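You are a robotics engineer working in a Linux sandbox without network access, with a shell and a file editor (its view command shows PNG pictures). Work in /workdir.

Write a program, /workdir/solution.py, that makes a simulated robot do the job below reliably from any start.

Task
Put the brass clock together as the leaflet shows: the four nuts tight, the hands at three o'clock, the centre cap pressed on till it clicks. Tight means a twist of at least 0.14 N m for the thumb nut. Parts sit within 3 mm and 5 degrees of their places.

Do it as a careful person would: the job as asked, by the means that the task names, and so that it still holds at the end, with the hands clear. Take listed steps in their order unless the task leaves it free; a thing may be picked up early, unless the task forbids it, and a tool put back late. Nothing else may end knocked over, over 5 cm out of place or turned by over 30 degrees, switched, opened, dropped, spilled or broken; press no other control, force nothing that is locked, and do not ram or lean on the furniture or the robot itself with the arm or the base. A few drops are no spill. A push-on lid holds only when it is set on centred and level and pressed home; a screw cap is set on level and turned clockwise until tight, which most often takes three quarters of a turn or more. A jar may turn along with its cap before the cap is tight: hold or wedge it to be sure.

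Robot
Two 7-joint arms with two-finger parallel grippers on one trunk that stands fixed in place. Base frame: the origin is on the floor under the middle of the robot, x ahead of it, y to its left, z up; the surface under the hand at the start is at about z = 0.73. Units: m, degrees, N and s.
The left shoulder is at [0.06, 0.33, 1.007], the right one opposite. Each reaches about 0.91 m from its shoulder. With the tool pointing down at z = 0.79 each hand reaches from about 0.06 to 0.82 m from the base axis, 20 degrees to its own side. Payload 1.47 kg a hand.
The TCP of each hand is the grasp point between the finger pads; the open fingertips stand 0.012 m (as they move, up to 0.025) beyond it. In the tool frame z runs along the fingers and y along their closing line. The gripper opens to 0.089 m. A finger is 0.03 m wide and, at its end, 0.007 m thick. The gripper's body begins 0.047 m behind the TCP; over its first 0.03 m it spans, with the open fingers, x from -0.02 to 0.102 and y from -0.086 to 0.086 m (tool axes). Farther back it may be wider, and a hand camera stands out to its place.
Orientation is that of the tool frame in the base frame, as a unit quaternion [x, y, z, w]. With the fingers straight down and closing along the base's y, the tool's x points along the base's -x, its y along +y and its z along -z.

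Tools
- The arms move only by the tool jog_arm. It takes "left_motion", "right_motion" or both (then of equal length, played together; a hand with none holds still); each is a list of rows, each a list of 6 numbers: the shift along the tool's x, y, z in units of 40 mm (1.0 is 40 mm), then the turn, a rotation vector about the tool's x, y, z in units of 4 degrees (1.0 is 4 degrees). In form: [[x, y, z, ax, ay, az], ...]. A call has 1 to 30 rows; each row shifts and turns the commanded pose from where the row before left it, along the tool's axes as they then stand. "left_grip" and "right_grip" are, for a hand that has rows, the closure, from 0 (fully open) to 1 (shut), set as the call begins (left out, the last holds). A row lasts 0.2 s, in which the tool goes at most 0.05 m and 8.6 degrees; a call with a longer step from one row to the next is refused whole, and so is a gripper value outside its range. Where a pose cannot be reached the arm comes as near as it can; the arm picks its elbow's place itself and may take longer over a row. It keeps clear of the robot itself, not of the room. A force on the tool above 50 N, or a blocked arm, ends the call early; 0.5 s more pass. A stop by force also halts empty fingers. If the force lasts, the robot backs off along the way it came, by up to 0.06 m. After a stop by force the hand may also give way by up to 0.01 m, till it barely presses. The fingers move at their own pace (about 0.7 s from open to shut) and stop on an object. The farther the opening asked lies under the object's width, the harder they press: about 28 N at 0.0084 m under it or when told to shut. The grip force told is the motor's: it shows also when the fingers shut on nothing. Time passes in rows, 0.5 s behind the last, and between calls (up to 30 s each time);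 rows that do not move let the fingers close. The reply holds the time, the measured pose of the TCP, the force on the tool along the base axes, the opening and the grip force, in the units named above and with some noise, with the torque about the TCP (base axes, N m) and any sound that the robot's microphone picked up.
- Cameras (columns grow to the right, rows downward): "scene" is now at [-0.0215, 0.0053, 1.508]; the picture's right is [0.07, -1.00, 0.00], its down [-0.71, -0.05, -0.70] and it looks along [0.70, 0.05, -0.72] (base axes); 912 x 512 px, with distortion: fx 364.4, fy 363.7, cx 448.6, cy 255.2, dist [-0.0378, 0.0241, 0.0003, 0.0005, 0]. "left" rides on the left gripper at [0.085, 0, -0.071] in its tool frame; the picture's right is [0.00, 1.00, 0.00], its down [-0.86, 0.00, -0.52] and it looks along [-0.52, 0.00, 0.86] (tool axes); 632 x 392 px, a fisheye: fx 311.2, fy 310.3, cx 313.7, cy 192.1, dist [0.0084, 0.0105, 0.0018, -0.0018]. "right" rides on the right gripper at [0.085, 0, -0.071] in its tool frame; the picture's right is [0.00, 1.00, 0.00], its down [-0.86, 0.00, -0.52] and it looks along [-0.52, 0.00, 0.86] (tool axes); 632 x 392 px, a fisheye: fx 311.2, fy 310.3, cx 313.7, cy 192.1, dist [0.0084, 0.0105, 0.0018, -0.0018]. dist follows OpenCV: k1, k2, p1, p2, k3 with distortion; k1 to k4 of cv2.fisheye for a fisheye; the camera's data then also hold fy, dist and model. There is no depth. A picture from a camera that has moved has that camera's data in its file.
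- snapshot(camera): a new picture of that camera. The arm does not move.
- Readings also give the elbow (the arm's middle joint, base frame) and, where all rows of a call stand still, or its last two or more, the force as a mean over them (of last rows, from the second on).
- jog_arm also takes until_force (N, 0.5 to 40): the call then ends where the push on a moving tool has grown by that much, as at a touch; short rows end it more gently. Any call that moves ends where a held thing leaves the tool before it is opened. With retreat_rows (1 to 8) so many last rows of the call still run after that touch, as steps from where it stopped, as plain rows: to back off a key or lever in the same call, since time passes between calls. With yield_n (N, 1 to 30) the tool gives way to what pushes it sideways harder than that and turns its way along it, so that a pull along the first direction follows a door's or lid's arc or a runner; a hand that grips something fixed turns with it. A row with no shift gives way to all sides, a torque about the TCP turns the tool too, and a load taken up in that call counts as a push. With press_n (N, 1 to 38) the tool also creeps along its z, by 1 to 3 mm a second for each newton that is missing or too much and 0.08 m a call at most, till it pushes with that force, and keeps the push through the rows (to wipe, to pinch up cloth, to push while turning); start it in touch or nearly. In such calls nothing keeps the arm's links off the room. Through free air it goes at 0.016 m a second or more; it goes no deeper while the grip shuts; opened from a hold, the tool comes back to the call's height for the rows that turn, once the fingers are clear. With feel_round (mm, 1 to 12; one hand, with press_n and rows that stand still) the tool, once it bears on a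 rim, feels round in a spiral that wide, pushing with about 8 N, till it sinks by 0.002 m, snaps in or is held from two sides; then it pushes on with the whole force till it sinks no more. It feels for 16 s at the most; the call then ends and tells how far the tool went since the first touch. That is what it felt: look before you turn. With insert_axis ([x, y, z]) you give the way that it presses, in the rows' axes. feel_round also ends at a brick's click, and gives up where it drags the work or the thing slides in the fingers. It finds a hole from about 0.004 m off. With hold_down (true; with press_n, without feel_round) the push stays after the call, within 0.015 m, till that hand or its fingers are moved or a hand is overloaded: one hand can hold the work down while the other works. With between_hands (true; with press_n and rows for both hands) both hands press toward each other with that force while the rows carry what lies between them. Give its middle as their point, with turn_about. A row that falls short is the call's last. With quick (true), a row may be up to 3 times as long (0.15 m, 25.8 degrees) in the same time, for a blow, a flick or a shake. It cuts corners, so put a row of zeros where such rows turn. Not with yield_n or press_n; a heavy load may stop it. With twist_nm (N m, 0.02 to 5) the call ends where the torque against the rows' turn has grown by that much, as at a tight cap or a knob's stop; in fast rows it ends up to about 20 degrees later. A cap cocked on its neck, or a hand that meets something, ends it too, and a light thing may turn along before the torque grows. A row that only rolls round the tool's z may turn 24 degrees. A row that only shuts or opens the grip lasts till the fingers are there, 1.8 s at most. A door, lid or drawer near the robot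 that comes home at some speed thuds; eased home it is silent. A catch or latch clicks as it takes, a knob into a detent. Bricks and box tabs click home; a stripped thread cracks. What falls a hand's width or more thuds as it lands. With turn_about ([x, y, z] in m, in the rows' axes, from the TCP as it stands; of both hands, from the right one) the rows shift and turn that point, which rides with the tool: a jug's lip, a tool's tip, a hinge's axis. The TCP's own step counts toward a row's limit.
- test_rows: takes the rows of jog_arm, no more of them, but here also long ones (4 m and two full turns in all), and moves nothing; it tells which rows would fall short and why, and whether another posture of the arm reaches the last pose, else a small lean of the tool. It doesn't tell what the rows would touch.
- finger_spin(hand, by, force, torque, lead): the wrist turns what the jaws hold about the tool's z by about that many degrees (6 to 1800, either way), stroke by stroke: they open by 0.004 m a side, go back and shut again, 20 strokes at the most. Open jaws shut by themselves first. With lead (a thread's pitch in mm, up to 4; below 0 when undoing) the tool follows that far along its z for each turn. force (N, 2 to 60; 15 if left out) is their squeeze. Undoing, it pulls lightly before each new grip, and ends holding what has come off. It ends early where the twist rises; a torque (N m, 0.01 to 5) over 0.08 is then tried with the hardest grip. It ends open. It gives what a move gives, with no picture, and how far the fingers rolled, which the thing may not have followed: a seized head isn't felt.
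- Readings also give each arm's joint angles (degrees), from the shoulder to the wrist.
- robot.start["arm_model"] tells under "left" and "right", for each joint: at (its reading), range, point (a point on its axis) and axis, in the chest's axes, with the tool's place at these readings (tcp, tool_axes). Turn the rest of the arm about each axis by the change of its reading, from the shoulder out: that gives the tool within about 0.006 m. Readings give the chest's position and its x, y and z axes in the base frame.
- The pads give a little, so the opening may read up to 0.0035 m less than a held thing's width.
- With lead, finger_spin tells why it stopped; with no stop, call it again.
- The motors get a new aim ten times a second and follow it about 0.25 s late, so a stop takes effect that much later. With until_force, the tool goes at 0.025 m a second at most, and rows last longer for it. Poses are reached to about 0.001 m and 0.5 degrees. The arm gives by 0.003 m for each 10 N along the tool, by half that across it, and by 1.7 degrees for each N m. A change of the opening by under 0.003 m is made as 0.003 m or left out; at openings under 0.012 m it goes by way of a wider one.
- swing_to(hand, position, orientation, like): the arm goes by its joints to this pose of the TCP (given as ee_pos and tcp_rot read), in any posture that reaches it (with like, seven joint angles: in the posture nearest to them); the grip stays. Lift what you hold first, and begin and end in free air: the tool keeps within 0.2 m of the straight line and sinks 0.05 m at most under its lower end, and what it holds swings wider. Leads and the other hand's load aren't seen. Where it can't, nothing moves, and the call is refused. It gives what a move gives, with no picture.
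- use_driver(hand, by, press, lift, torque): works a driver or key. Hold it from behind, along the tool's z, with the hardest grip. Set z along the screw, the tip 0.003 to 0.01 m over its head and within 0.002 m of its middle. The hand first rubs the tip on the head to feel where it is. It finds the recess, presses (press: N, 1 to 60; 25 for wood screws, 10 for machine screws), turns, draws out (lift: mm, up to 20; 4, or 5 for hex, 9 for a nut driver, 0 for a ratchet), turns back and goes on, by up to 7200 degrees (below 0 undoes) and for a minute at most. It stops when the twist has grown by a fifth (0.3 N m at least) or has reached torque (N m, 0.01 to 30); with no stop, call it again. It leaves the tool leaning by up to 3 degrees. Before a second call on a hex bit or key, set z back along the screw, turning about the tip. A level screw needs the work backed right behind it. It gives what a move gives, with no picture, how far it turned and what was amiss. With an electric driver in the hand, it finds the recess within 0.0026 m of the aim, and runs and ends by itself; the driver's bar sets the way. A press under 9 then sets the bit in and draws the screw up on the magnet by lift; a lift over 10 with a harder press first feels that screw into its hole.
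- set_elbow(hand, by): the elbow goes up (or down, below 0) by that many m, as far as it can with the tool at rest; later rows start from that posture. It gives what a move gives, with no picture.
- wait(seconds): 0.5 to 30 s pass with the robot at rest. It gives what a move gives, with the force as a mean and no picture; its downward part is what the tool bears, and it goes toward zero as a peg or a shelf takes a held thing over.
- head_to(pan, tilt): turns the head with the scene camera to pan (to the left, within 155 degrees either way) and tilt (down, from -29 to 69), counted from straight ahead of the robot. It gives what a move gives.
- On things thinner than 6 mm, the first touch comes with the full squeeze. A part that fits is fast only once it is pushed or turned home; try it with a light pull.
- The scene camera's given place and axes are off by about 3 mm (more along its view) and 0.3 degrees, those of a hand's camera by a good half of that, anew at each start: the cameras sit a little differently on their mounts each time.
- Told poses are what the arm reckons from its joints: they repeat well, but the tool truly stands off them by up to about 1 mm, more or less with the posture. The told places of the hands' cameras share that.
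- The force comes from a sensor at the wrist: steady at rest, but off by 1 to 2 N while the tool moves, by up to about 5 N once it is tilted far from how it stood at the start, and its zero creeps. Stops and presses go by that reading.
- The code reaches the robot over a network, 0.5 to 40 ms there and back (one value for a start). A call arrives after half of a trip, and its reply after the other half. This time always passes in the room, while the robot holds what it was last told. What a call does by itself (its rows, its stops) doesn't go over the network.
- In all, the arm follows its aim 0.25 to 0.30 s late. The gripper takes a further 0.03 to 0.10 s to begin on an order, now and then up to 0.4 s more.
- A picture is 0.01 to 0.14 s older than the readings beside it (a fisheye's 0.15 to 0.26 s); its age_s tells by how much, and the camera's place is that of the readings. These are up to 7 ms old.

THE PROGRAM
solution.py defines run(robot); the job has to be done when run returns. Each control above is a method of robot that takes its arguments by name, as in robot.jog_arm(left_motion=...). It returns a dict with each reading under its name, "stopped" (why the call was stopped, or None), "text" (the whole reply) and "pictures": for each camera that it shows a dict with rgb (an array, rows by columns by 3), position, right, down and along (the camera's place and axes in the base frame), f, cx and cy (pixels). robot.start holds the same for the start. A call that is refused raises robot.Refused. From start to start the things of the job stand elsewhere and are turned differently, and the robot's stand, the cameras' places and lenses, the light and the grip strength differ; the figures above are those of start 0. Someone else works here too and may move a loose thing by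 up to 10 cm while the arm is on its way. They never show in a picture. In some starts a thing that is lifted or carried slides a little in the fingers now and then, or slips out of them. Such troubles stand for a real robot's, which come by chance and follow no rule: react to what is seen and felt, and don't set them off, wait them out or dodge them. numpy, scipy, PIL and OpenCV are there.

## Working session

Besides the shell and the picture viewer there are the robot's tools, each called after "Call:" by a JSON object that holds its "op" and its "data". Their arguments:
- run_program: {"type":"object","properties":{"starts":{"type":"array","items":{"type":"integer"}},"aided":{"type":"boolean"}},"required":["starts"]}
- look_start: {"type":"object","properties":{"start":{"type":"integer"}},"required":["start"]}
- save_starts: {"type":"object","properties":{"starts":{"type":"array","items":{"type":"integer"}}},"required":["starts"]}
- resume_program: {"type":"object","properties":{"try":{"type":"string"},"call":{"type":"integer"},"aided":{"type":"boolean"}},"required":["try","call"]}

Start 0 reads:
time_s: 0.0
left_ee_pos: [0.443, 0.1346, 1.0553]
left_tcp_rot: [0.001, 1.0, -0.001, 0.0]
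left_force: [0.0, 0.0, 0.0]
left_wrist_torque: [0.0, 0.0, 0.0]
left_grip_width: 0.0888
left_gripper_force: 0.0
left_joint angles: [54.0, -10.7, -24.5, 112.8, -4.4, 76.9, -149.2]
left_elbow: [0.0729, 0.3491, 1.304]
right_ee_pos: [0.5636, -0.3354, 0.9975]
right_tcp_rot: [0.001, 1.0, 0.0, 0.0]
right_force: [0.0, 0.0, 0.0]
right_wrist_torque: [0.0, 0.0, 0.0]
right_grip_width: 0.0888
right_gripper_force: 0.1
right_joint angles: [107.7, -40.1, -87.0, 102.9, -40.5, 82.1, -151.6]
right_elbow: [0.167, -0.492, 1.2329]
chest position: [0.0, 0.0, 1.007]
chest axes: [[1.0, 0.0, 0.0], [0.0, 1.0, 0.0], [0.0, 0.0, 1.0]]
head pan, tilt: [3.8, 45.7]
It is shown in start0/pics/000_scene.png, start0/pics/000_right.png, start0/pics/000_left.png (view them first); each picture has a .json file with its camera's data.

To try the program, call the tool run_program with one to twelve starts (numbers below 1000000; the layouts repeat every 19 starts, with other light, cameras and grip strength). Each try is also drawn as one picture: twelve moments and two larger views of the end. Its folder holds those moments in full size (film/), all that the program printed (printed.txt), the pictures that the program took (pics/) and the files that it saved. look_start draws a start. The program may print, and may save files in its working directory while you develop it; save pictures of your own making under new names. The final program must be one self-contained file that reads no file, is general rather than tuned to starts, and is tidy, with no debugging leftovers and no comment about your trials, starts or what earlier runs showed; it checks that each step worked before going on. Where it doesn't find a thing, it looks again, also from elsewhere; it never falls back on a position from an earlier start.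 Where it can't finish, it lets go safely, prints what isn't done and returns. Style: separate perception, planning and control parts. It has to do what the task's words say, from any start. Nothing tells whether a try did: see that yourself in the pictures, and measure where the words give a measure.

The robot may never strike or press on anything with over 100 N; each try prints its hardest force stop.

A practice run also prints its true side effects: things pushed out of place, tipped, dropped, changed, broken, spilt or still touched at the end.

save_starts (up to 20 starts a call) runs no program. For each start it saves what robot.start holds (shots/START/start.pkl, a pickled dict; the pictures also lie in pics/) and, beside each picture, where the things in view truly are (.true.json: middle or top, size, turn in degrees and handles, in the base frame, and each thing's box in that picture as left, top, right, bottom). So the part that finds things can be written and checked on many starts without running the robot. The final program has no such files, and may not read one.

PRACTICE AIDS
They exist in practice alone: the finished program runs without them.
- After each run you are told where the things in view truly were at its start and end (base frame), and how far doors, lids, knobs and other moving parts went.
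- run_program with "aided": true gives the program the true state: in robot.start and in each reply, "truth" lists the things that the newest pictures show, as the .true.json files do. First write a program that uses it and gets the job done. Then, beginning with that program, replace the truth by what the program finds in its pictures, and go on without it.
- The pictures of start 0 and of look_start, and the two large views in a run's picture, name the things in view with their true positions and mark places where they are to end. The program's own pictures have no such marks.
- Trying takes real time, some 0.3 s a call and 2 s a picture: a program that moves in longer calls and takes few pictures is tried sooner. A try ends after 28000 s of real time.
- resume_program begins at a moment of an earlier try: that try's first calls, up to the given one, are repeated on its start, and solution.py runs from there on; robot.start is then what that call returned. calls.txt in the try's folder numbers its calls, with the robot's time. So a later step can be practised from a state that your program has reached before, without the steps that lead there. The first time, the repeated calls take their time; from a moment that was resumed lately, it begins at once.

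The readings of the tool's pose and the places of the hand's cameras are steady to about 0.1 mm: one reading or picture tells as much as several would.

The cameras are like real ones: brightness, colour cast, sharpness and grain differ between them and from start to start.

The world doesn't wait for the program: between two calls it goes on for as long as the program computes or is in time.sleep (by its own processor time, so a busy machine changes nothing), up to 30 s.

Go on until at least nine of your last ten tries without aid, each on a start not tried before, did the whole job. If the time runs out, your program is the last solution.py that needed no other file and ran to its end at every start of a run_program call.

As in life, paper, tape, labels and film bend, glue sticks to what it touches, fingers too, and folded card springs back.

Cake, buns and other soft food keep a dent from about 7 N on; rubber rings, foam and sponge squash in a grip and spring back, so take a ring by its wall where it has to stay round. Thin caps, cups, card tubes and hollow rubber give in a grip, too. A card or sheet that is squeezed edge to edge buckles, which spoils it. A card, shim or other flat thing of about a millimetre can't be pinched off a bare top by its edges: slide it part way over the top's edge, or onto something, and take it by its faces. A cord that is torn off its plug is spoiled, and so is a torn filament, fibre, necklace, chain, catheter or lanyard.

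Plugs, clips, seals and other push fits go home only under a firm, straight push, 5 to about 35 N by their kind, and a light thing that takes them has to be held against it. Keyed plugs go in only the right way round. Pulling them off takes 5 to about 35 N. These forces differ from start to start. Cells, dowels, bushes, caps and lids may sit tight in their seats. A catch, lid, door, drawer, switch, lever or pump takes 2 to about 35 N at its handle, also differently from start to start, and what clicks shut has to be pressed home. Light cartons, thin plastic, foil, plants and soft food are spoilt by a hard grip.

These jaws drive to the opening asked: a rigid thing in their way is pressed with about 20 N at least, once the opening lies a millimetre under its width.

```bash
cd /workdir; ls -laR . | head -50; cat start0/pics/*.json; nproc; free -g; python3 -c "import cv2, scipy, numpy; print(cv2.__version__, scipy.__version__, numpy.__version__)"
```

```text
.:
total 16
drwxr-xr-x  4 agent agent 4096 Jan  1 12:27 .
drwxr-xr-x 22 root  root  4096 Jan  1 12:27 ..
drwxr-xr-x  2 agent agent 4096 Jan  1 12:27 pics
drwxr-xr-x  3 agent agent 4096 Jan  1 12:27 start0

./pics:
total 8
drwxr-xr-x 2 agent agent 4096 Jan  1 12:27 .
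drwxr-xr-x 4 agent agent 4096 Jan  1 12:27 ..

./start0:
total 12
drwxr-xr-x 3 agent agent 4096 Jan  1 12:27 .
drwxr-xr-x 4 agent agent 4096 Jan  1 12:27 ..
drwxr-xr-x 2 agent agent 4096 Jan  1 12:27 pics

./start0/pics:
total 1352
drwxr-xr-x 2 agent agent   4096 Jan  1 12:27 .
drwxr-xr-x 3 agent agent   4096 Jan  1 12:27 ..
-rw-r--r-- 1 agent agent    272 Jan  1  1970 000_left.json
-rw-r--r-- 1 agent agent 380317 Jan  1  1970 000_left.png
-rw-r--r-- 1 agent agent    272 Jan  1  1970 000_right.json
-rw-r--r-- 1 agent agent 360151 Jan  1  1970 000_right.png
-rw-r--r-- 1 agent agent    274 Jan  1  1970 000_scene.json
-rw-r--r-- 1 agent agent 622506 Jan  1  1970 000_scene.png
{"position": [0.3572, 0.1344, 1.1259], "right": [0.0016, 1.0, -0.0041], "down": [0.8551, 0.0007, 0.5183], "along": [0.5183, -0.0043, -0.8551], "f": 311.2, "cx": 313.7, "cy": 192.1, "fy": 310.3, "dist": [0.0084, 0.0105, 0.0018, -0.0018], "model": "fisheye", "age_s": 0.169}{"position": [0.4785, -0.3353, 1.0681], "right": [0.0017, 1.0, -0.0021], "down": [0.855, -0.0005, 0.5186], "along": [0.5186, -0.0027, -0.855], "f": 311.2, "cx": 313.7, "cy": 192.1, "fy": 310.3, "dist": [0.0084, 0.0105, 0.0018, -0.0018], "model": "fisheye", "age_s": 0.226}{"position": [-0.0215, 0.0053, 1.508], "right": [0.066, -0.9978, 0.0], "down": [-0.7146, -0.0472, -0.6979], "along": [0.6964, 0.046, -0.7161], "f": 364.4, "cx": 448.6, "cy": 255.2, "fy": 363.7, "dist": [-0.0378, 0.0241, 0.0003, 0.0005, 0], "model": "radial", "age_s": 0.049}2
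               total        used        free      shared  buff/cache   available
Mem:               3           0           3           0           0           3
Swap:              0           0           0
4.12.0 1.16.1 2.3.5
```

View /workdir/start0/pics/000_scene.png

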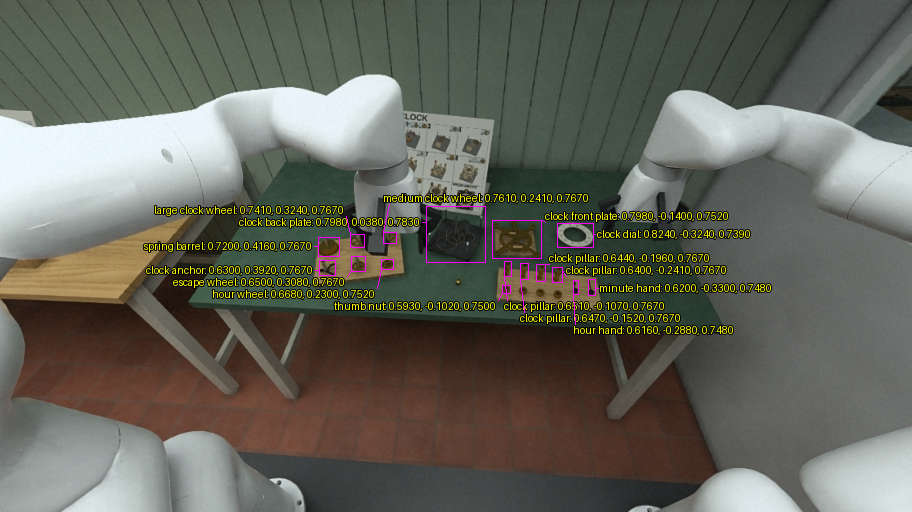

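View /workdir/start0/pics/000_right.png

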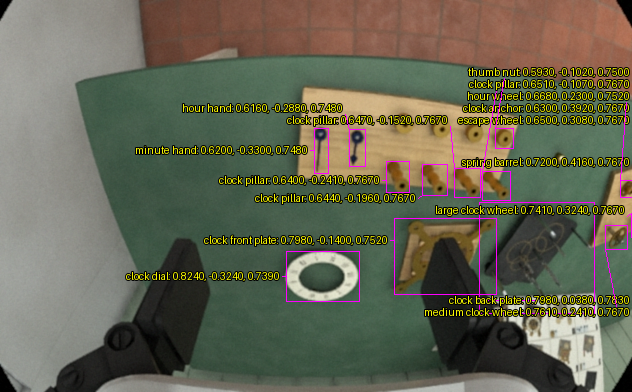

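View /workdir/start0/pics/000_left.png

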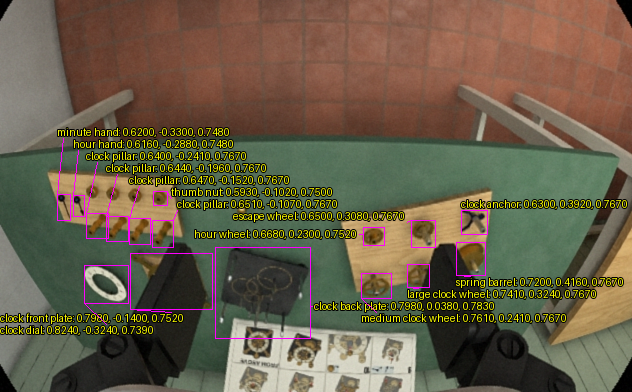

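Call:
{"op": "save_starts", "data": {"starts": [0,1,2,3,4,5,6,7,8,9,10,11,12,13,14,15,16,17,18]}}

```text
shots/0: start.pkl, pics/000_scene.true.json, pics/000_right.true.json, pics/000_left.true.json
shots/1: start.pkl, pics/000_scene.true.json, pics/000_right.true.json, pics/000_left.true.json
shots/2: start.pkl, pics/000_scene.true.json, pics/000_right.true.json, pics/000_left.true.json
shots/3: start.pkl, pics/000_scene.true.json, pics/000_right.true.json, pics/000_left.true.json
shots/4: start.pkl, pics/000_scene.true.json, pics/000_right.true.json, pics/000_left.true.json
shots/5: start.pkl, pics/000_scene.true.json, pics/000_right.true.json, pics/000_left.true.json
shots/6: start.pkl, pics/000_scene.true.json, pics/000_right.true.json, pics/000_left.true.json
shots/7: start.pkl, pics/000_scene.true.json, pics/000_right.true.json, pics/000_left.true.json
shots/8: start.pkl, pics/000_scene.true.json, pics/000_right.true.json, pics/000_left.true.json
shots/9: start.pkl, pics/000_scene.true.json, pics/000_right.true.json, pics/000_left.true.json
shots/10: start.pkl, pics/000_scene.true.json, pics/000_right.true.json, pics/000_left.true.json
shots/11: start.pkl, pics/000_scene.true.json, pics/000_right.true.json, pics/000_left.true.json
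shots/12: start.pkl, pics/000_scene.true.json, pics/000_right.true.json, pics/000_left.true.json
shots/13: start.pkl, pics/000_scene.true.json, pics/000_right.true.json, pics/000_left.true.json
shots/14: start.pkl, pics/000_scene.true.json, pics/000_right.true.json, pics/000_left.true.json
shots/15: start.pkl, pics/000_scene.true.json, pics/000_right.true.json, pics/000_left.true.json
shots/16: start.pkl, pics/000_scene.true.json, pics/000_right.true.json, pics/000_left.true.json
shots/17: start.pkl, pics/000_scene.true.json, pics/000_right.true.json, pics/000_left.true.json
shots/18: start.pkl, pics/000_scene.true.json, pics/000_right.true.json, pics/000_left.true.json
```

```bash
cd /workdir; ls shots/0 shots/0/pics; cat shots/0/pics/000_scene.true.json; echo; python3 -c "
import pickle
s=pickle.load(open('shots/0/start.pkl','rb'))
for k,v in s.items():
    if k=='pictures':
        for c,p in v.items(): print(c,{a:(b if a!='rgb' else b.shape) for a,b in p.items()})
    else: print(k,':',v)
"
```

```text
shots/0:
pics
start.pkl

shots/0/pics:
000_left.json
000_left.png
000_left.true.json
000_right.json
000_right.png
000_right.true.json
000_scene.json
000_scene.png
000_scene.true.json
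{"time_s": 0.0, "things": [{"name": "clock back plate", "centre": [0.798, 0.038, 0.783], "size": [0.14, 0.165, 0.106], "yaw": -108.0, "tilt": 0, "foot_top_z": [0.73, 0.836], "box": [426, 206, 485, 262]}, {"name": "spring barrel", "centre": [0.72, 0.416, 0.767], "size": [0.059, 0.059, 0.045], "yaw": -77.0, "tilt": 0, "foot_top_z": [0.744, 0.789], "box": [318, 237, 339, 256]}, {"name": "escape wheel", "centre": [0.65, 0.308, 0.767], "size": [0.034, 0.034, 0.045], "yaw": -77.0, "tilt": 0, "foot_top_z": [0.744, 0.789], "box": [351, 256, 365, 271]}, {"name": "clock anchor", "centre": [0.63, 0.392, 0.767], "size": [0.042, 0.043, 0.045], "yaw": -77.0, "tilt": 0, "foot_top_z": [0.744, 0.789], "box": [319, 260, 335, 275]}, {"name": "large clock wheel", "centre": [0.741, 0.324, 0.767], "size": [0.053, 0.053, 0.045], "yaw": -77.0, "tilt": 0, "foot_top_z": [0.744, 0.789], "box": [350, 234, 364, 247]}, {"name": "medium clock wheel", "centre": [0.761, 0.241, 0.767], "size": [0.047, 0.047, 0.045], "yaw": -77.0, "tilt": 0, "foot_top_z": [0.744, 0.789], "box": [383, 232, 396, 243]}, {"name": "hour wheel", "centre": [0.668, 0.23, 0.752], "size": [0.031, 0.031, 0.016], "yaw": -77.0, "tilt": 0, "foot_top_z": [0.744, 0.76], "box": [381, 259, 393, 269]}, {"name": "clock pillar", "centre": [0.651, -0.107, 0.767], "size": [0.016, 0.016, 0.046], "yaw": -95.0, "tilt": 0, "foot_top_z": [0.744, 0.79], "box": [504, 261, 511, 276]}, {"name": "clock pillar", "centre": [0.647, -0.152, 0.767], "size": [0.016, 0.016, 0.046], "yaw": -95.0, "tilt": 0, "foot_top_z": [0.744, 0.79], "box": [520, 263, 528, 279]}, {"name": "clock pillar", "centre": [0.644, -0.196, 0.767], "size": [0.016, 0.016, 0.046], "yaw": -95.0, "tilt": 0, "foot_top_z": [0.744, 0.79], "box": [536, 264, 545, 281]}, {"name": "clock pillar", "centre":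 [0.64, -0.241, 0.767], "size": [0.016, 0.016, 0.046], "yaw": -95.0, "tilt": 0, "foot_top_z": [0.744, 0.79], "box": [552, 267, 562, 282]}, {"name": "hour hand", "centre": [0.616, -0.288, 0.748], "size": [0.014, 0.044, 0.008], "yaw": -95.0, "tilt": 0, "foot_top_z": [0.744, 0.752], "box": [573, 280, 578, 294]}, {"name": "minute hand", "centre": [0.62, -0.33, 0.748], "size": [0.014, 0.057, 0.008], "yaw": -95.0, "tilt": 0, "foot_top_z": [0.744, 0.752], "box": [588, 279, 595, 295]}, {"name": "clock front plate", "centre": [0.798, -0.14, 0.752], "size": [0.138, 0.161, 0.008], "yaw": -90.0, "tilt": 0, "foot_top_z": [0.748, 0.756], "box": [492, 220, 541, 258]}, {"name": "clock dial", "centre": [0.824, -0.324, 0.739], "size": [0.108, 0.108, 0.018], "yaw": -110.0, "tilt": 0, "foot_top_z": [0.73, 0.749], "box": [557, 223, 593, 247]}, {"name": "thumb nut", "centre": [0.593, -0.102, 0.75], "size": [0.022, 0.022, 0.013], "yaw": -95.0, "tilt": 0, "foot_top_z": [0.744, 0.757], "box": [502, 285, 510, 293]}]}
stopped : None
text : time_s: 0.0
left_ee_pos: [0.443, 0.1346, 1.0553]
left_tcp_rot: [0.001, 1.0, -0.001, 0.0]
left_force: [0.0, 0.0, 0.0]
left_wrist_torque: [0.0, 0.0, 0.0]
left_grip_width: 0.0888
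left_gripper_force: 0.0
left_joint angles: [54.0, -10.7, -24.5, 112.8, -4.4, 76.9, -149.2]
left_elbow: [0.0729, 0.3491, 1.304]
right_ee_pos: [0.5636, -0.3354, 0.9975]
right_tcp_rot: [0.001, 1.0, 0.0, 0.0]
right_force: [0.0, 0.0, 0.0]
right_wrist_torque: [0.0, 0.0, 0.0]
right_grip_width: 0.0888
right_gripper_force: 0.1
right_joint angles: [107.7, -40.1, -87.0, 102.9, -40.5, 82.1, -151.6]
right_elbow: [0.167, -0.492, 1.2329]
chest position: [0.0, 0.0, 1.007]
chest axes: [[1.0, 0.0, 0.0], [0.0, 1.0, 0.0], [0.0, 0.0, 1.0]]
head pan, tilt: [3.8, 45.7]
time_s : 0.0
left_ee_pos : [0.443, 0.1346, 1.0553]
left_tcp_rot : [0.001, 1.0, -0.001, 0.0]
left_force : [0.0, 0.0, 0.0]
left_wrist_torque : [0.0, 0.0, 0.0]
left_grip_width : 0.0888
left_gripper_force : 0.0
left_joint angles : [54.0, -10.7, -24.5, 112.8, -4.4, 76.9, -149.2]
left_elbow : [0.0729, 0.3491, 1.304]
right_ee_pos : [0.5636, -0.3354, 0.9975]
right_tcp_rot : [0.001, 1.0, 0.0, 0.0]
right_force : [0.0, 0.0, 0.0]
right_wrist_torque : [0.0, 0.0, 0.0]
right_grip_width : 0.0888
right_gripper_force : 0.1
right_joint angles : [107.7, -40.1, -87.0, 102.9, -40.5, 82.1, -151.6]
right_elbow : [0.167, -0.492, 1.2329]
chest position : [0.0, 0.0, 1.007]
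chest axes : [[1.0, 0.0, 0.0], [0.0, 1.0, 0.0], [0.0, 0.0, 1.0]]
head pan, tilt : [3.8, 45.7]
scene {'position': array([-0.0215,  0.0053,  1.508 ]), 'right': array([ 0.066 , -0.9978,  0.    ]), 'down': array([-0.7146, -0.0472, -0.6979]), 'along': array([ 0.6964,  0.046 , -0.7161]), 'f': 364.4, 'cx': 448.6, 'cy': 255.2, 'fy': 363.7, 'dist': array([-0.0378,  0.0241,  0.0003,  0.0005,  0.    ]), 'model': 'radial', 'age_s': 0.049, 'rgb': (512, 912, 3)}
right {'position': array([ 0.4785, -0.3353,  1.0681]), 'right': array([ 0.0017,  1.    , -0.0021]), 'down': array([ 8.550e-01, -5.000e-04,  5.186e-01]), 'along': array([ 0.5186, -0.0027, -0.855 ]), 'f': 311.2, 'cx': 313.7, 'cy': 192.1, 'fy': 310.3, 'dist': array([ 0.0084,  0.0105,  0.0018, -0.0018]), 'model': 'fisheye', 'age_s': 0.226, 'rgb': (392, 632, 3)}
left {'position': array([0.3572, 0.1344, 1.1259]), 'right': array([ 0.0016,  1.    , -0.0041]), 'down': array([8.551e-01, 7.000e-04, 5.183e-01]), 'along': array([ 0.5183, -0.0043, -0.8551]), 'f': 311.2, 'cx': 313.7, 'cy': 192.1, 'fy': 310.3, 'dist': array([ 0.0084,  0.0105,  0.0018, -0.0018]), 'model': 'fisheye', 'age_s': 0.169, 'rgb': (392, 632, 3)}
arm_model : {'left': {'at': [54.01, -10.75, -24.53, 112.82, -4.45, 76.93, -149.2], 'range': [[-175.0, 175.0], [-116.0, 118.0], [-175.0, 175.0], [-3.0, 181.0], [-175.0, 175.0], [-95.0, 178.0], [-175.0, 175.0]], 'point': [[0.06, 0.33, 0.0], [0.06, 0.33, 0.0], [0.0279, 0.3742, 0.2879], [0.0731, 0.3491, 0.2968], [0.3776, 0.1741, 0.2951], [0.3776, 0.1741, 0.2951], [0.4428, 0.1349, 0.1982]], 'axis': [[0.0, 0.0, -1.0], [0.8091, 0.5876, 0.0], [0.1096, -0.1509, -0.9825], [0.4965, 0.8646, -0.0774], [-0.8362, 0.5003, 0.2246], [0.513, 0.8584, -0.0019], [-0.0004, 0.0024, 1.0]], 'slides': [False, False, False, False, False, False, False], 'tcp':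 [0.4429, 0.1345, 0.0484], 'tool_axes': [[-1.0, 0.0011, -0.0004], [0.0011, 1.0, -0.0024], [0.0004, -0.0024, -1.0]]}, 'right': {'at': [107.69, -40.09, -87.02, 102.87, -40.54, 82.07, -151.63], 'range': [[-175.0, 175.0], [-116.0, 118.0], [-175.0, 175.0], [-3.0, 181.0], [-175.0, 175.0], [-95.0, 178.0], [-175.0, 175.0]], 'point': [[0.06, -0.33, 0.0], [0.06, -0.33, 0.0], [0.1173, -0.5098, 0.2242], [0.1667, -0.4918, 0.2259], [0.4964, -0.3715, 0.2371], [0.4964, -0.3715, 0.2371], [0.5634, -0.3355, 0.1402]], 'axis': [[0.0, 0.0, 1.0], [-0.9527, -0.3039, 0.0], [0.1957, -0.6135, 0.765], [-0.2818, 0.712, 0.6431], [0.8721, 0.4695, -0.1377], [-0.4741, 0.8805, -0.0009], [0.0008, -0.0006, -1.0]], 'slides': [False, False, False, False, False, False, False], 'tcp': [0.5635, -0.3356, -0.0096], 'tool_axes': [[-1.0, 0.0011, -0.0008], [0.0011, 1.0, -0.0006], [0.0008, -0.0006, -1.0]]}}
```

```bash
cd /workdir; python3 -c "
import json,pickle
for i in range(19):
    d={}
    L=[]
    for c in ['scene','left','right']:
        t=json.load(open(f'shots/{i}/pics/000_{c}.true.json'))['things']
        for x in t:
            k=(x['name'],tuple(x['centre']))
            if k not in d: d[k]=x
    s=pickle.load(open(f'shots/{i}/start.pkl','rb'))
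    print('---',i, s['left_ee_pos'], s['right_ee_pos'], s['chest position'], s['head pan, tilt'], s['pictures']['scene']['rgb'].shape, s['pictures']['left']['rgb'].shape, s['pictures']['left']['f'])
    for k in sorted(d):
        x=d[k]
        if i<3 or x['name'] not in ('clock pillar',): print('  ',x['name'],x['centre'],x['size'],x['yaw'],x['foot_top_z'])
" | head -150
python3 -c "
from PIL import Image
import numpy as np
ims=[Image.open(f'/workdir/shots/{i}/pics/000_scene.png').crop((256,80,656,360)) for i in range(19)]
W=Image.new('RGB',(400*4,280*5))
for i,im in enumerate(ims): W.paste(im,((i%4)*400,(i//4)*280))
W.save('/workdir/pics/all.png')
"
```

```text
--- 0 [0.443, 0.1346, 1.0553] [0.5636, -0.3354, 0.9975] [0.0, 0.0, 1.007] [3.8, 45.7] (512, 912, 3) (392, 632, 3) 311.2
   clock anchor [0.63, 0.392, 0.767] [0.042, 0.043, 0.045] -77.0 [0.744, 0.789]
   clock back plate [0.798, 0.038, 0.783] [0.14, 0.165, 0.106] -108.0 [0.73, 0.836]
   clock dial [0.824, -0.324, 0.739] [0.108, 0.108, 0.018] -110.0 [0.73, 0.749]
   clock front plate [0.798, -0.14, 0.752] [0.138, 0.161, 0.008] -90.0 [0.748, 0.756]
   clock pillar [0.64, -0.241, 0.767] [0.016, 0.016, 0.046] -95.0 [0.744, 0.79]
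   clock pillar [0.644, -0.196, 0.767] [0.016, 0.016, 0.046] -95.0 [0.744, 0.79]
   clock pillar [0.647, -0.152, 0.767] [0.016, 0.016, 0.046] -95.0 [0.744, 0.79]
   clock pillar [0.651, -0.107, 0.767] [0.016, 0.016, 0.046] -95.0 [0.744, 0.79]
   escape wheel [0.65, 0.308, 0.767] [0.034, 0.034, 0.045] -77.0 [0.744, 0.789]
   hour hand [0.616, -0.288, 0.748] [0.014, 0.044, 0.008] -95.0 [0.744, 0.752]
   hour wheel [0.668, 0.23, 0.752] [0.031, 0.031, 0.016] -77.0 [0.744, 0.76]
   large clock wheel [0.741, 0.324, 0.767] [0.053, 0.053, 0.045] -77.0 [0.744, 0.789]
   medium clock wheel [0.761, 0.241, 0.767] [0.047, 0.047, 0.045] -77.0 [0.744, 0.789]
   minute hand [0.62, -0.33, 0.748] [0.014, 0.057, 0.008] -95.0 [0.744, 0.752]
   spring barrel [0.72, 0.416, 0.767] [0.059, 0.059, 0.045] -77.0 [0.744, 0.789]
   thumb nut [0.593, -0.102, 0.75] [0.022, 0.022, 0.013] -95.0 [0.744, 0.757]
--- 1 [0.4471, 0.1196, 1.0216] [0.3958, -0.2394, 1.0552] [-0.0, 0.0001, 1.0072] [6.3, 47.1] (512, 912, 3) (392, 632, 3) 311.2
   clock anchor [0.606, 0.399, 0.767] [0.042, 0.043, 0.045] -82.0 [0.744, 0.789]
   clock back plate [0.791, 0.06, 0.783] [0.14, 0.165, 0.106] -78.0 [0.73, 0.836]
   clock dial [0.815, -0.299, 0.739] [0.108, 0.108, 0.018] -86.0 [0.73, 0.749]
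   clock front plate [0.827, -0.129, 0.752] [0.138, 0.161, 0.008] -88.0 [0.748, 0.756]
   clock pillar [0.643, -0.276, 0.767] [0.016, 0.016, 0.046] -98.0 [0.744, 0.79]
   clock pillar [0.649, -0.232, 0.767] [0.016, 0.016, 0.046] -98.0 [0.744, 0.79]
   clock pillar [0.656, -0.187, 0.767] [0.016, 0.016, 0.046] -98.0 [0.744, 0.79]
   clock pillar [0.663, -0.142, 0.767] [0.016, 0.016, 0.046] -98.0 [0.744, 0.79]
   escape wheel [0.618, 0.313, 0.767] [0.034, 0.034, 0.045] -82.0 [0.744, 0.789]
   hour hand [0.616, -0.322, 0.748] [0.014, 0.044, 0.008] -98.0 [0.744, 0.752]
   hour wheel [0.628, 0.234, 0.752] [0.031, 0.031, 0.016] -82.0 [0.744, 0.76]
   large clock wheel [0.711, 0.321, 0.767] [0.053, 0.053, 0.045] -82.0 [0.744, 0.789]
   medium clock wheel [0.722, 0.236, 0.767] [0.047, 0.047, 0.045] -82.0 [0.744, 0.789]
   minute hand [0.616, -0.363, 0.748] [0.014, 0.057, 0.008] -98.0 [0.744, 0.752]
   spring barrel [0.698, 0.415, 0.767] [0.059, 0.059, 0.045] -82.0 [0.744, 0.789]
   thumb nut [0.605, -0.134, 0.75] [0.022, 0.022, 0.013] -98.0 [0.744, 0.757]
--- 2 [0.4306, 0.1703, 1.0718] [0.44, -0.2234, 1.0352] [-0.0001, -0.0, 1.0069] [5.0, 46.3] (512, 912, 3) (392, 632, 3) 311.2
   clock anchor [0.614, 0.421, 0.767] [0.042, 0.043, 0.045] -88.0 [0.744, 0.789]
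   clock back plate [0.782, 0.078, 0.783] [0.14, 0.165, 0.106] -88.0 [0.73, 0.836]
   clock dial [0.867, -0.323, 0.739] [0.108, 0.108, 0.018] -136.0 [0.73, 0.749]
   clock front plate [0.812, -0.139, 0.752] [0.138, 0.161, 0.008] -82.0 [0.748, 0.756]
   clock pillar [0.622, -0.098, 0.767] [0.016, 0.016, 0.046] -83.0 [0.744, 0.79]
   clock pillar [0.628, -0.143, 0.767] [0.016, 0.016, 0.046] -83.0 [0.744, 0.79]
   clock pillar [0.633, -0.188, 0.767] [0.016, 0.016, 0.046] -83.0 [0.744, 0.79]
   clock pillar [0.639, -0.232, 0.767] [0.016, 0.016, 0.046] -83.0 [0.744, 0.79]
   escape wheel [0.616, 0.334, 0.767] [0.034, 0.034, 0.045] -88.0 [0.744, 0.789]
   hour hand [0.626, -0.283, 0.748] [0.014, 0.044, 0.008] -83.0 [0.744, 0.752]
   hour wheel [0.619, 0.254, 0.752] [0.031, 0.031, 0.016] -88.0 [0.744, 0.76]
   large clock wheel [0.709, 0.332, 0.767] [0.053, 0.053, 0.045] -88.0 [0.744, 0.789]
   medium clock wheel [0.712, 0.247, 0.767] [0.047, 0.047, 0.045] -88.0 [0.744, 0.789]
   minute hand [0.638, -0.323, 0.748] [0.014, 0.057, 0.008] -83.0 [0.744, 0.752]
   spring barrel [0.706, 0.427, 0.767] [0.059, 0.059, 0.045] -88.0 [0.744, 0.789]
   thumb nut [0.564, -0.106, 0.75] [0.022, 0.022, 0.013] -83.0 [0.744, 0.757]
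--- 3 [0.4379, 0.1503, 1.03] [0.5553, -0.321, 0.9829] [-0.0001, -0.0, 1.0069] [1.6, 46.8] (512, 912, 3) (392, 632, 3) 311.2
   clock anchor [0.618, 0.411, 0.767] [0.042, 0.043, 0.045] -93.0 [0.744, 0.789]
   clock back plate [0.757, 0.065, 0.783] [0.14, 0.165, 0.106] -99.0 [0.73, 0.836]
   clock dial [0.801, -0.341, 0.739] [0.108, 0.108, 0.018] -109.0 [0.73, 0.749]
   clock front plate [0.756, -0.14, 0.752] [0.138, 0.161, 0.008] -91.0 [0.748, 0.756]
   escape wheel [0.613, 0.324, 0.767] [0.034, 0.034, 0.045] -93.0 [0.744, 0.789]
   hour hand [0.602, -0.306, 0.748] [0.014, 0.044, 0.008] -93.0 [0.744, 0.752]
   hour wheel [0.609, 0.245, 0.752] [0.031, 0.031, 0.016] -93.0 [0.744, 0.76]
   large clock wheel [0.706, 0.314, 0.767] [0.053, 0.053, 0.045] -93.0 [0.744, 0.789]
   medium clock wheel [0.701, 0.229, 0.767] [0.047, 0.047, 0.045] -93.0 [0.744, 0.789]
   minute hand [0.606, -0.347, 0.748] [0.014, 0.057, 0.008] -93.0 [0.744, 0.752]
   spring barrel [0.711, 0.409, 0.767] [0.059, 0.059, 0.045] -93.0 [0.744, 0.789]
   thumb nut [0.574, -0.12, 0.75] [0.022, 0.022, 0.013] -93.0 [0.744, 0.757]
--- 4 [0.5948, 0.2175, 0.9801] [0.4034, -0.2278, 1.0845] [0.0, 0.0001, 1.0069] [-2.4, 47.2] (512, 912, 3) (392, 632, 3) 311.2
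   clock anchor [0.687, 0.43, 0.767] [0.042, 0.043, 0.045] -119.0 [0.744, 0.789]
   clock back plate [0.802, 0.047, 0.783] [0.14, 0.165, 0.106] -87.0 [0.73, 0.836]
   clock dial [0.846, -0.305, 0.739] [0.108, 0.108, 0.018] -89.0 [0.73, 0.749]
   clock front plate [0.809, -0.132, 0.752] [0.138, 0.161, 0.008] -92.0 [0.748, 0.756]
   escape wheel [0.646, 0.353, 0.767] [0.034, 0.034, 0.045] -119.0 [0.744, 0.789]
   hour hand [0.648, -0.294, 0.748] [0.014, 0.044, 0.008] -90.0 [0.744, 0.752]
   hour wheel [0.608, 0.283, 0.752] [0.031, 0.031, 0.016] -119.0 [0.744, 0.76]
   large clock wheel [0.725, 0.305, 0.767] [0.053, 0.053, 0.045] -119.0 [0.744, 0.789]
   medium clock wheel [0.684, 0.23, 0.767] [0.047, 0.047, 0.045] -119.0 [0.744, 0.789]
   minute hand [0.654, -0.335, 0.748] [0.014, 0.057, 0.008] -90.0 [0.744, 0.752]
   spring barrel [0.77, 0.388, 0.767] [0.059, 0.059, 0.045] -119.0 [0.744, 0.789]
   thumb nut [0.609, -0.11, 0.75] [0.022, 0.022, 0.013] -90.0 [0.744, 0.757]
--- 5 [0.441, 0.141, 1.0578] [0.4157, -0.2032, 1.0586] [0.0, 0.0002, 1.007] [5.2, 46.4] (512, 912, 3) (392, 632, 3) 311.2
   clock anchor [0.628, 0.383, 0.767] [0.042, 0.043, 0.045] -61.0 [0.744, 0.789]
   clock back plate [0.711, 0.042, 0.783] [0.14, 0.165, 0.106] -81.0 [0.73, 0.836]
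   clock dial [0.83, -0.307, 0.739] [0.108, 0.108, 0.018] -102.0 [0.73, 0.749]
   clock front plate [0.78, -0.134, 0.752] [0.138, 0.161, 0.008] -90.0 [0.748, 0.756]
   escape wheel [0.67, 0.307, 0.767] [0.034, 0.034, 0.045] -61.0 [0.744, 0.789]
   hour hand [0.616, -0.307, 0.748] [0.014, 0.044, 0.008] -96.0 [0.744, 0.752]
   hour wheel [0.709, 0.237, 0.752] [0.031, 0.031, 0.016] -61.0 [0.744, 0.76]
   large clock wheel [0.754, 0.348, 0.767] [0.053, 0.053, 0.045] -61.0 [0.744, 0.789]
   medium clock wheel [0.795, 0.273, 0.767] [0.047, 0.047, 0.045] -61.0 [0.744, 0.789]
   minute hand [0.619, -0.348, 0.748] [0.014, 0.057, 0.008] -96.0 [0.744, 0.752]
   spring barrel [0.708, 0.431, 0.767] [0.059, 0.059, 0.045] -61.0 [0.744, 0.789]
   thumb nut [0.598, -0.12, 0.75] [0.022, 0.022, 0.013] -96.0 [0.744, 0.757]
--- 6 [0.4926, 0.2059, 0.9887] [0.5549, -0.3197, 0.9845] [-0.0001, -0.0001, 1.0071] [-7.6, 40.8] (512, 912, 3) (392, 632, 3) 311.2
   clock anchor [0.714, 0.446, 0.767] [0.042, 0.043, 0.045] -116.0 [0.744, 0.789]
   clock back plate [0.698, 0.059, 0.783] [0.14, 0.165, 0.106] -92.0 [0.73, 0.836]
   clock dial [0.834, -0.34, 0.739] [0.108, 0.108, 0.018] -144.0 [0.73, 0.749]
   clock front plate [0.778, -0.131, 0.752] [0.138, 0.161, 0.008] -80.0 [0.748, 0.756]
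   escape wheel [0.676, 0.368, 0.767] [0.034, 0.034, 0.045] -116.0 [0.744, 0.789]
   hour hand [0.617, -0.282, 0.748] [0.014, 0.044, 0.008] -90.0 [0.744, 0.752]
   hour wheel [0.641, 0.296, 0.752] [0.031, 0.031, 0.016] -116.0 [0.744, 0.76]
   large clock wheel [0.757, 0.322, 0.767] [0.053, 0.053, 0.045] -116.0 [0.744, 0.789]
   medium clock wheel [0.72, 0.246, 0.767] [0.047, 0.047, 0.045] -116.0 [0.744, 0.789]
   minute hand [0.623, -0.323, 0.748] [0.014, 0.057, 0.008] -90.0 [0.744, 0.752]
   spring barrel [0.799, 0.407, 0.767] [0.059, 0.059, 0.045] -116.0 [0.744, 0.789]
   thumb nut [0.579, -0.098, 0.75] [0.022, 0.022, 0.013] -90.0 [0.744, 0.757]
--- 7 [0.4372, 0.1528, 1.0178] [0.3996, -0.234, 1.037] [0.0001, 0.0002, 1.007] [4.8, 47.5] (512, 912, 3) (392, 632, 3) 311.2
   clock anchor [0.6, 0.422, 0.767] [0.042, 0.043, 0.045] -92.0 [0.744, 0.789]
   clock back plate [0.73, 0.059, 0.783] [0.14, 0.165, 0.106] -107.0 [0.73, 0.836]
   clock dial [0.814, -0.263, 0.739] [0.108, 0.108, 0.018] -87.0 [0.73, 0.749]
   clock front plate [0.784, -0.121, 0.752] [0.138, 0.161, 0.008] -89.0 [0.748, 0.756]
   escape wheel [0.597, 0.335, 0.767] [0.034, 0.034, 0.045] -92.0 [0.744, 0.789]
   hour hand [0.632, -0.29, 0.748] [0.014, 0.044, 0.008] -83.0 [0.744, 0.752]
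   hour wheel [0.594, 0.255, 0.752] [0.031, 0.031, 0.016] -92.0 [0.744, 0.76]
   large clock wheel [0.69, 0.327, 0.767] [0.053, 0.053, 0.045] -92.0 [0.744, 0.789]
   medium clock wheel [0.687, 0.242, 0.767] [0.047, 0.047, 0.045] -92.0 [0.744, 0.789]
   minute hand [0.643, -0.329, 0.748] [0.014, 0.057, 0.008] -83.0 [0.744, 0.752]
   spring barrel [0.693, 0.422, 0.767] [0.059, 0.059, 0.045] -92.0 [0.744, 0.789]
   thumb nut [0.572, -0.111, 0.75] [0.022, 0.022, 0.013] -83.0 [0.744, 0.757]
--- 8 [0.4227, 0.1887, 1.0197] [0.4246, -0.1841, 1.0658] [-0.0002, 0.0001, 1.007] [-1.2, 48.2] (512, 912, 3) (392, 632, 3) 311.2
   clock anchor [0.626, 0.419, 0.767] [0.042, 0.043, 0.045] -88.0 [0.744, 0.789]
   clock back plate [0.742, 0.081, 0.783] [0.14, 0.165, 0.106] -86.0 [0.73, 0.836]
   clock dial [0.764, -0.301, 0.739] [0.108, 0.108, 0.018] -101.0 [0.73, 0.749]
   clock front plate [0.8, -0.137, 0.752] [0.138, 0.161, 0.008] -87.0 [0.748, 0.756]
   escape wheel [0.628, 0.332, 0.767] [0.034, 0.034, 0.045] -88.0 [0.744, 0.789]
   hour hand [0.638, -0.273, 0.748] [0.014, 0.044, 0.008] -89.0 [0.744, 0.752]
   hour wheel [0.63, 0.252, 0.752] [0.031, 0.031, 0.016] -88.0 [0.744, 0.76]
   large clock wheel [0.721, 0.33, 0.767] [0.053, 0.053, 0.045] -88.0 [0.744, 0.789]
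   medium clock wheel [0.724, 0.245, 0.767] [0.047, 0.047, 0.045] -88.0 [0.744, 0.789]
   minute hand [0.645, -0.314, 0.748] [0.014, 0.057, 0.008] -89.0 [0.744, 0.752]
   spring barrel [0.718, 0.425, 0.767] [0.059, 0.059, 0.045] -88.0 [0.744, 0.789]
   thumb nut [0.597, -0.089, 0.75] [0.022, 0.022, 0.013] -89.0 [0.744, 0.757]
--- 9 [0.423, 0.1881, 1.0295] [0.4206, -0.1933, 1.0281] [-0.0, 0.0001, 1.007] [6.4, 45.6] (512, 912, 3) (392, 632, 3) 311.2
   clock anchor [0.575, 0.391, 0.767] [0.042, 0.043, 0.045] -83.0 [0.744, 0.789]
   clock back plate [0.701, 0.041, 0.783] [0.14, 0.165, 0.106] -94.0 [0.73, 0.836]
   clock dial [0.772, -0.312, 0.739] [0.108, 0.108, 0.018] -97.0 [0.73, 0.749]
   clock front plate [0.819, -0.139, 0.752] [0.138, 0.161, 0.008] -86.0 [0.748, 0.756]
   escape wheel [0.587, 0.305, 0.767] [0.034, 0.034, 0.045] -83.0 [0.744, 0.789]
   hour hand [0.646, -0.283, 0.748] [0.014, 0.044, 0.008] -87.0 [0.744, 0.752]
   hour wheel [0.597, 0.226, 0.752] [0.031, 0.031, 0.016] -83.0 [0.744, 0.76]
   large clock wheel [0.679, 0.312, 0.767] [0.053, 0.053, 0.045] -83.0 [0.744, 0.789]
   medium clock wheel [0.69, 0.228, 0.767] [0.047, 0.047, 0.045] -83.0 [0.744, 0.789]
   minute hand [0.654, -0.323, 0.748] [0.014, 0.057, 0.008] -87.0 [0.744, 0.752]
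   spring barrel [0.667, 0.406, 0.767] [0.059, 0.059, 0.045] -83.0 [0.744, 0.789]
   thumb nut [0.598, -0.101, 0.75] [0.022, 0.022, 0.013] -87.0 [0.744, 0.757]
--- 10 [0.4428, 0.1337, 0.9973] [0.4142, -0.207, 1.0864] [-0.0001, 0.0, 1.0071] [0.7, 47.0] (512, 912, 3) (392, 632, 3) 311.2
   clock anchor [0.751, 0.443, 0.767] [0.042, 0.043, 0.045] -122.0 [0.744, 0.789]
   clock back plate [0.735, 0.058, 0.783] [0.14, 0.165, 0.106] -106.0 [0.73, 0.836]
   clock dial [0.762, -0.296, 0.739] [0.108, 0.108, 0.018] -77.0 [0.73, 0.749]
   clock front plate [0.789, -0.124, 0.752] [0.138, 0.161, 0.008] -92.0 [0.748, 0.756]
   escape wheel [0.704, 0.369, 0.767] [0.034, 0.034, 0.045] -122.0 [0.744, 0.789]
   hour hand [0.622, -0.325, 0.748] [0.014, 0.044, 0.008] -94.0 [0.744, 0.752]
   hour wheel [0.662, 0.301, 0.752] [0.031, 0.031, 0.016] -122.0 [0.744, 0.76]Exception ignored on flushing sys.stdout:
BrokenPipeError: [Errno 32] Broken pipe
```

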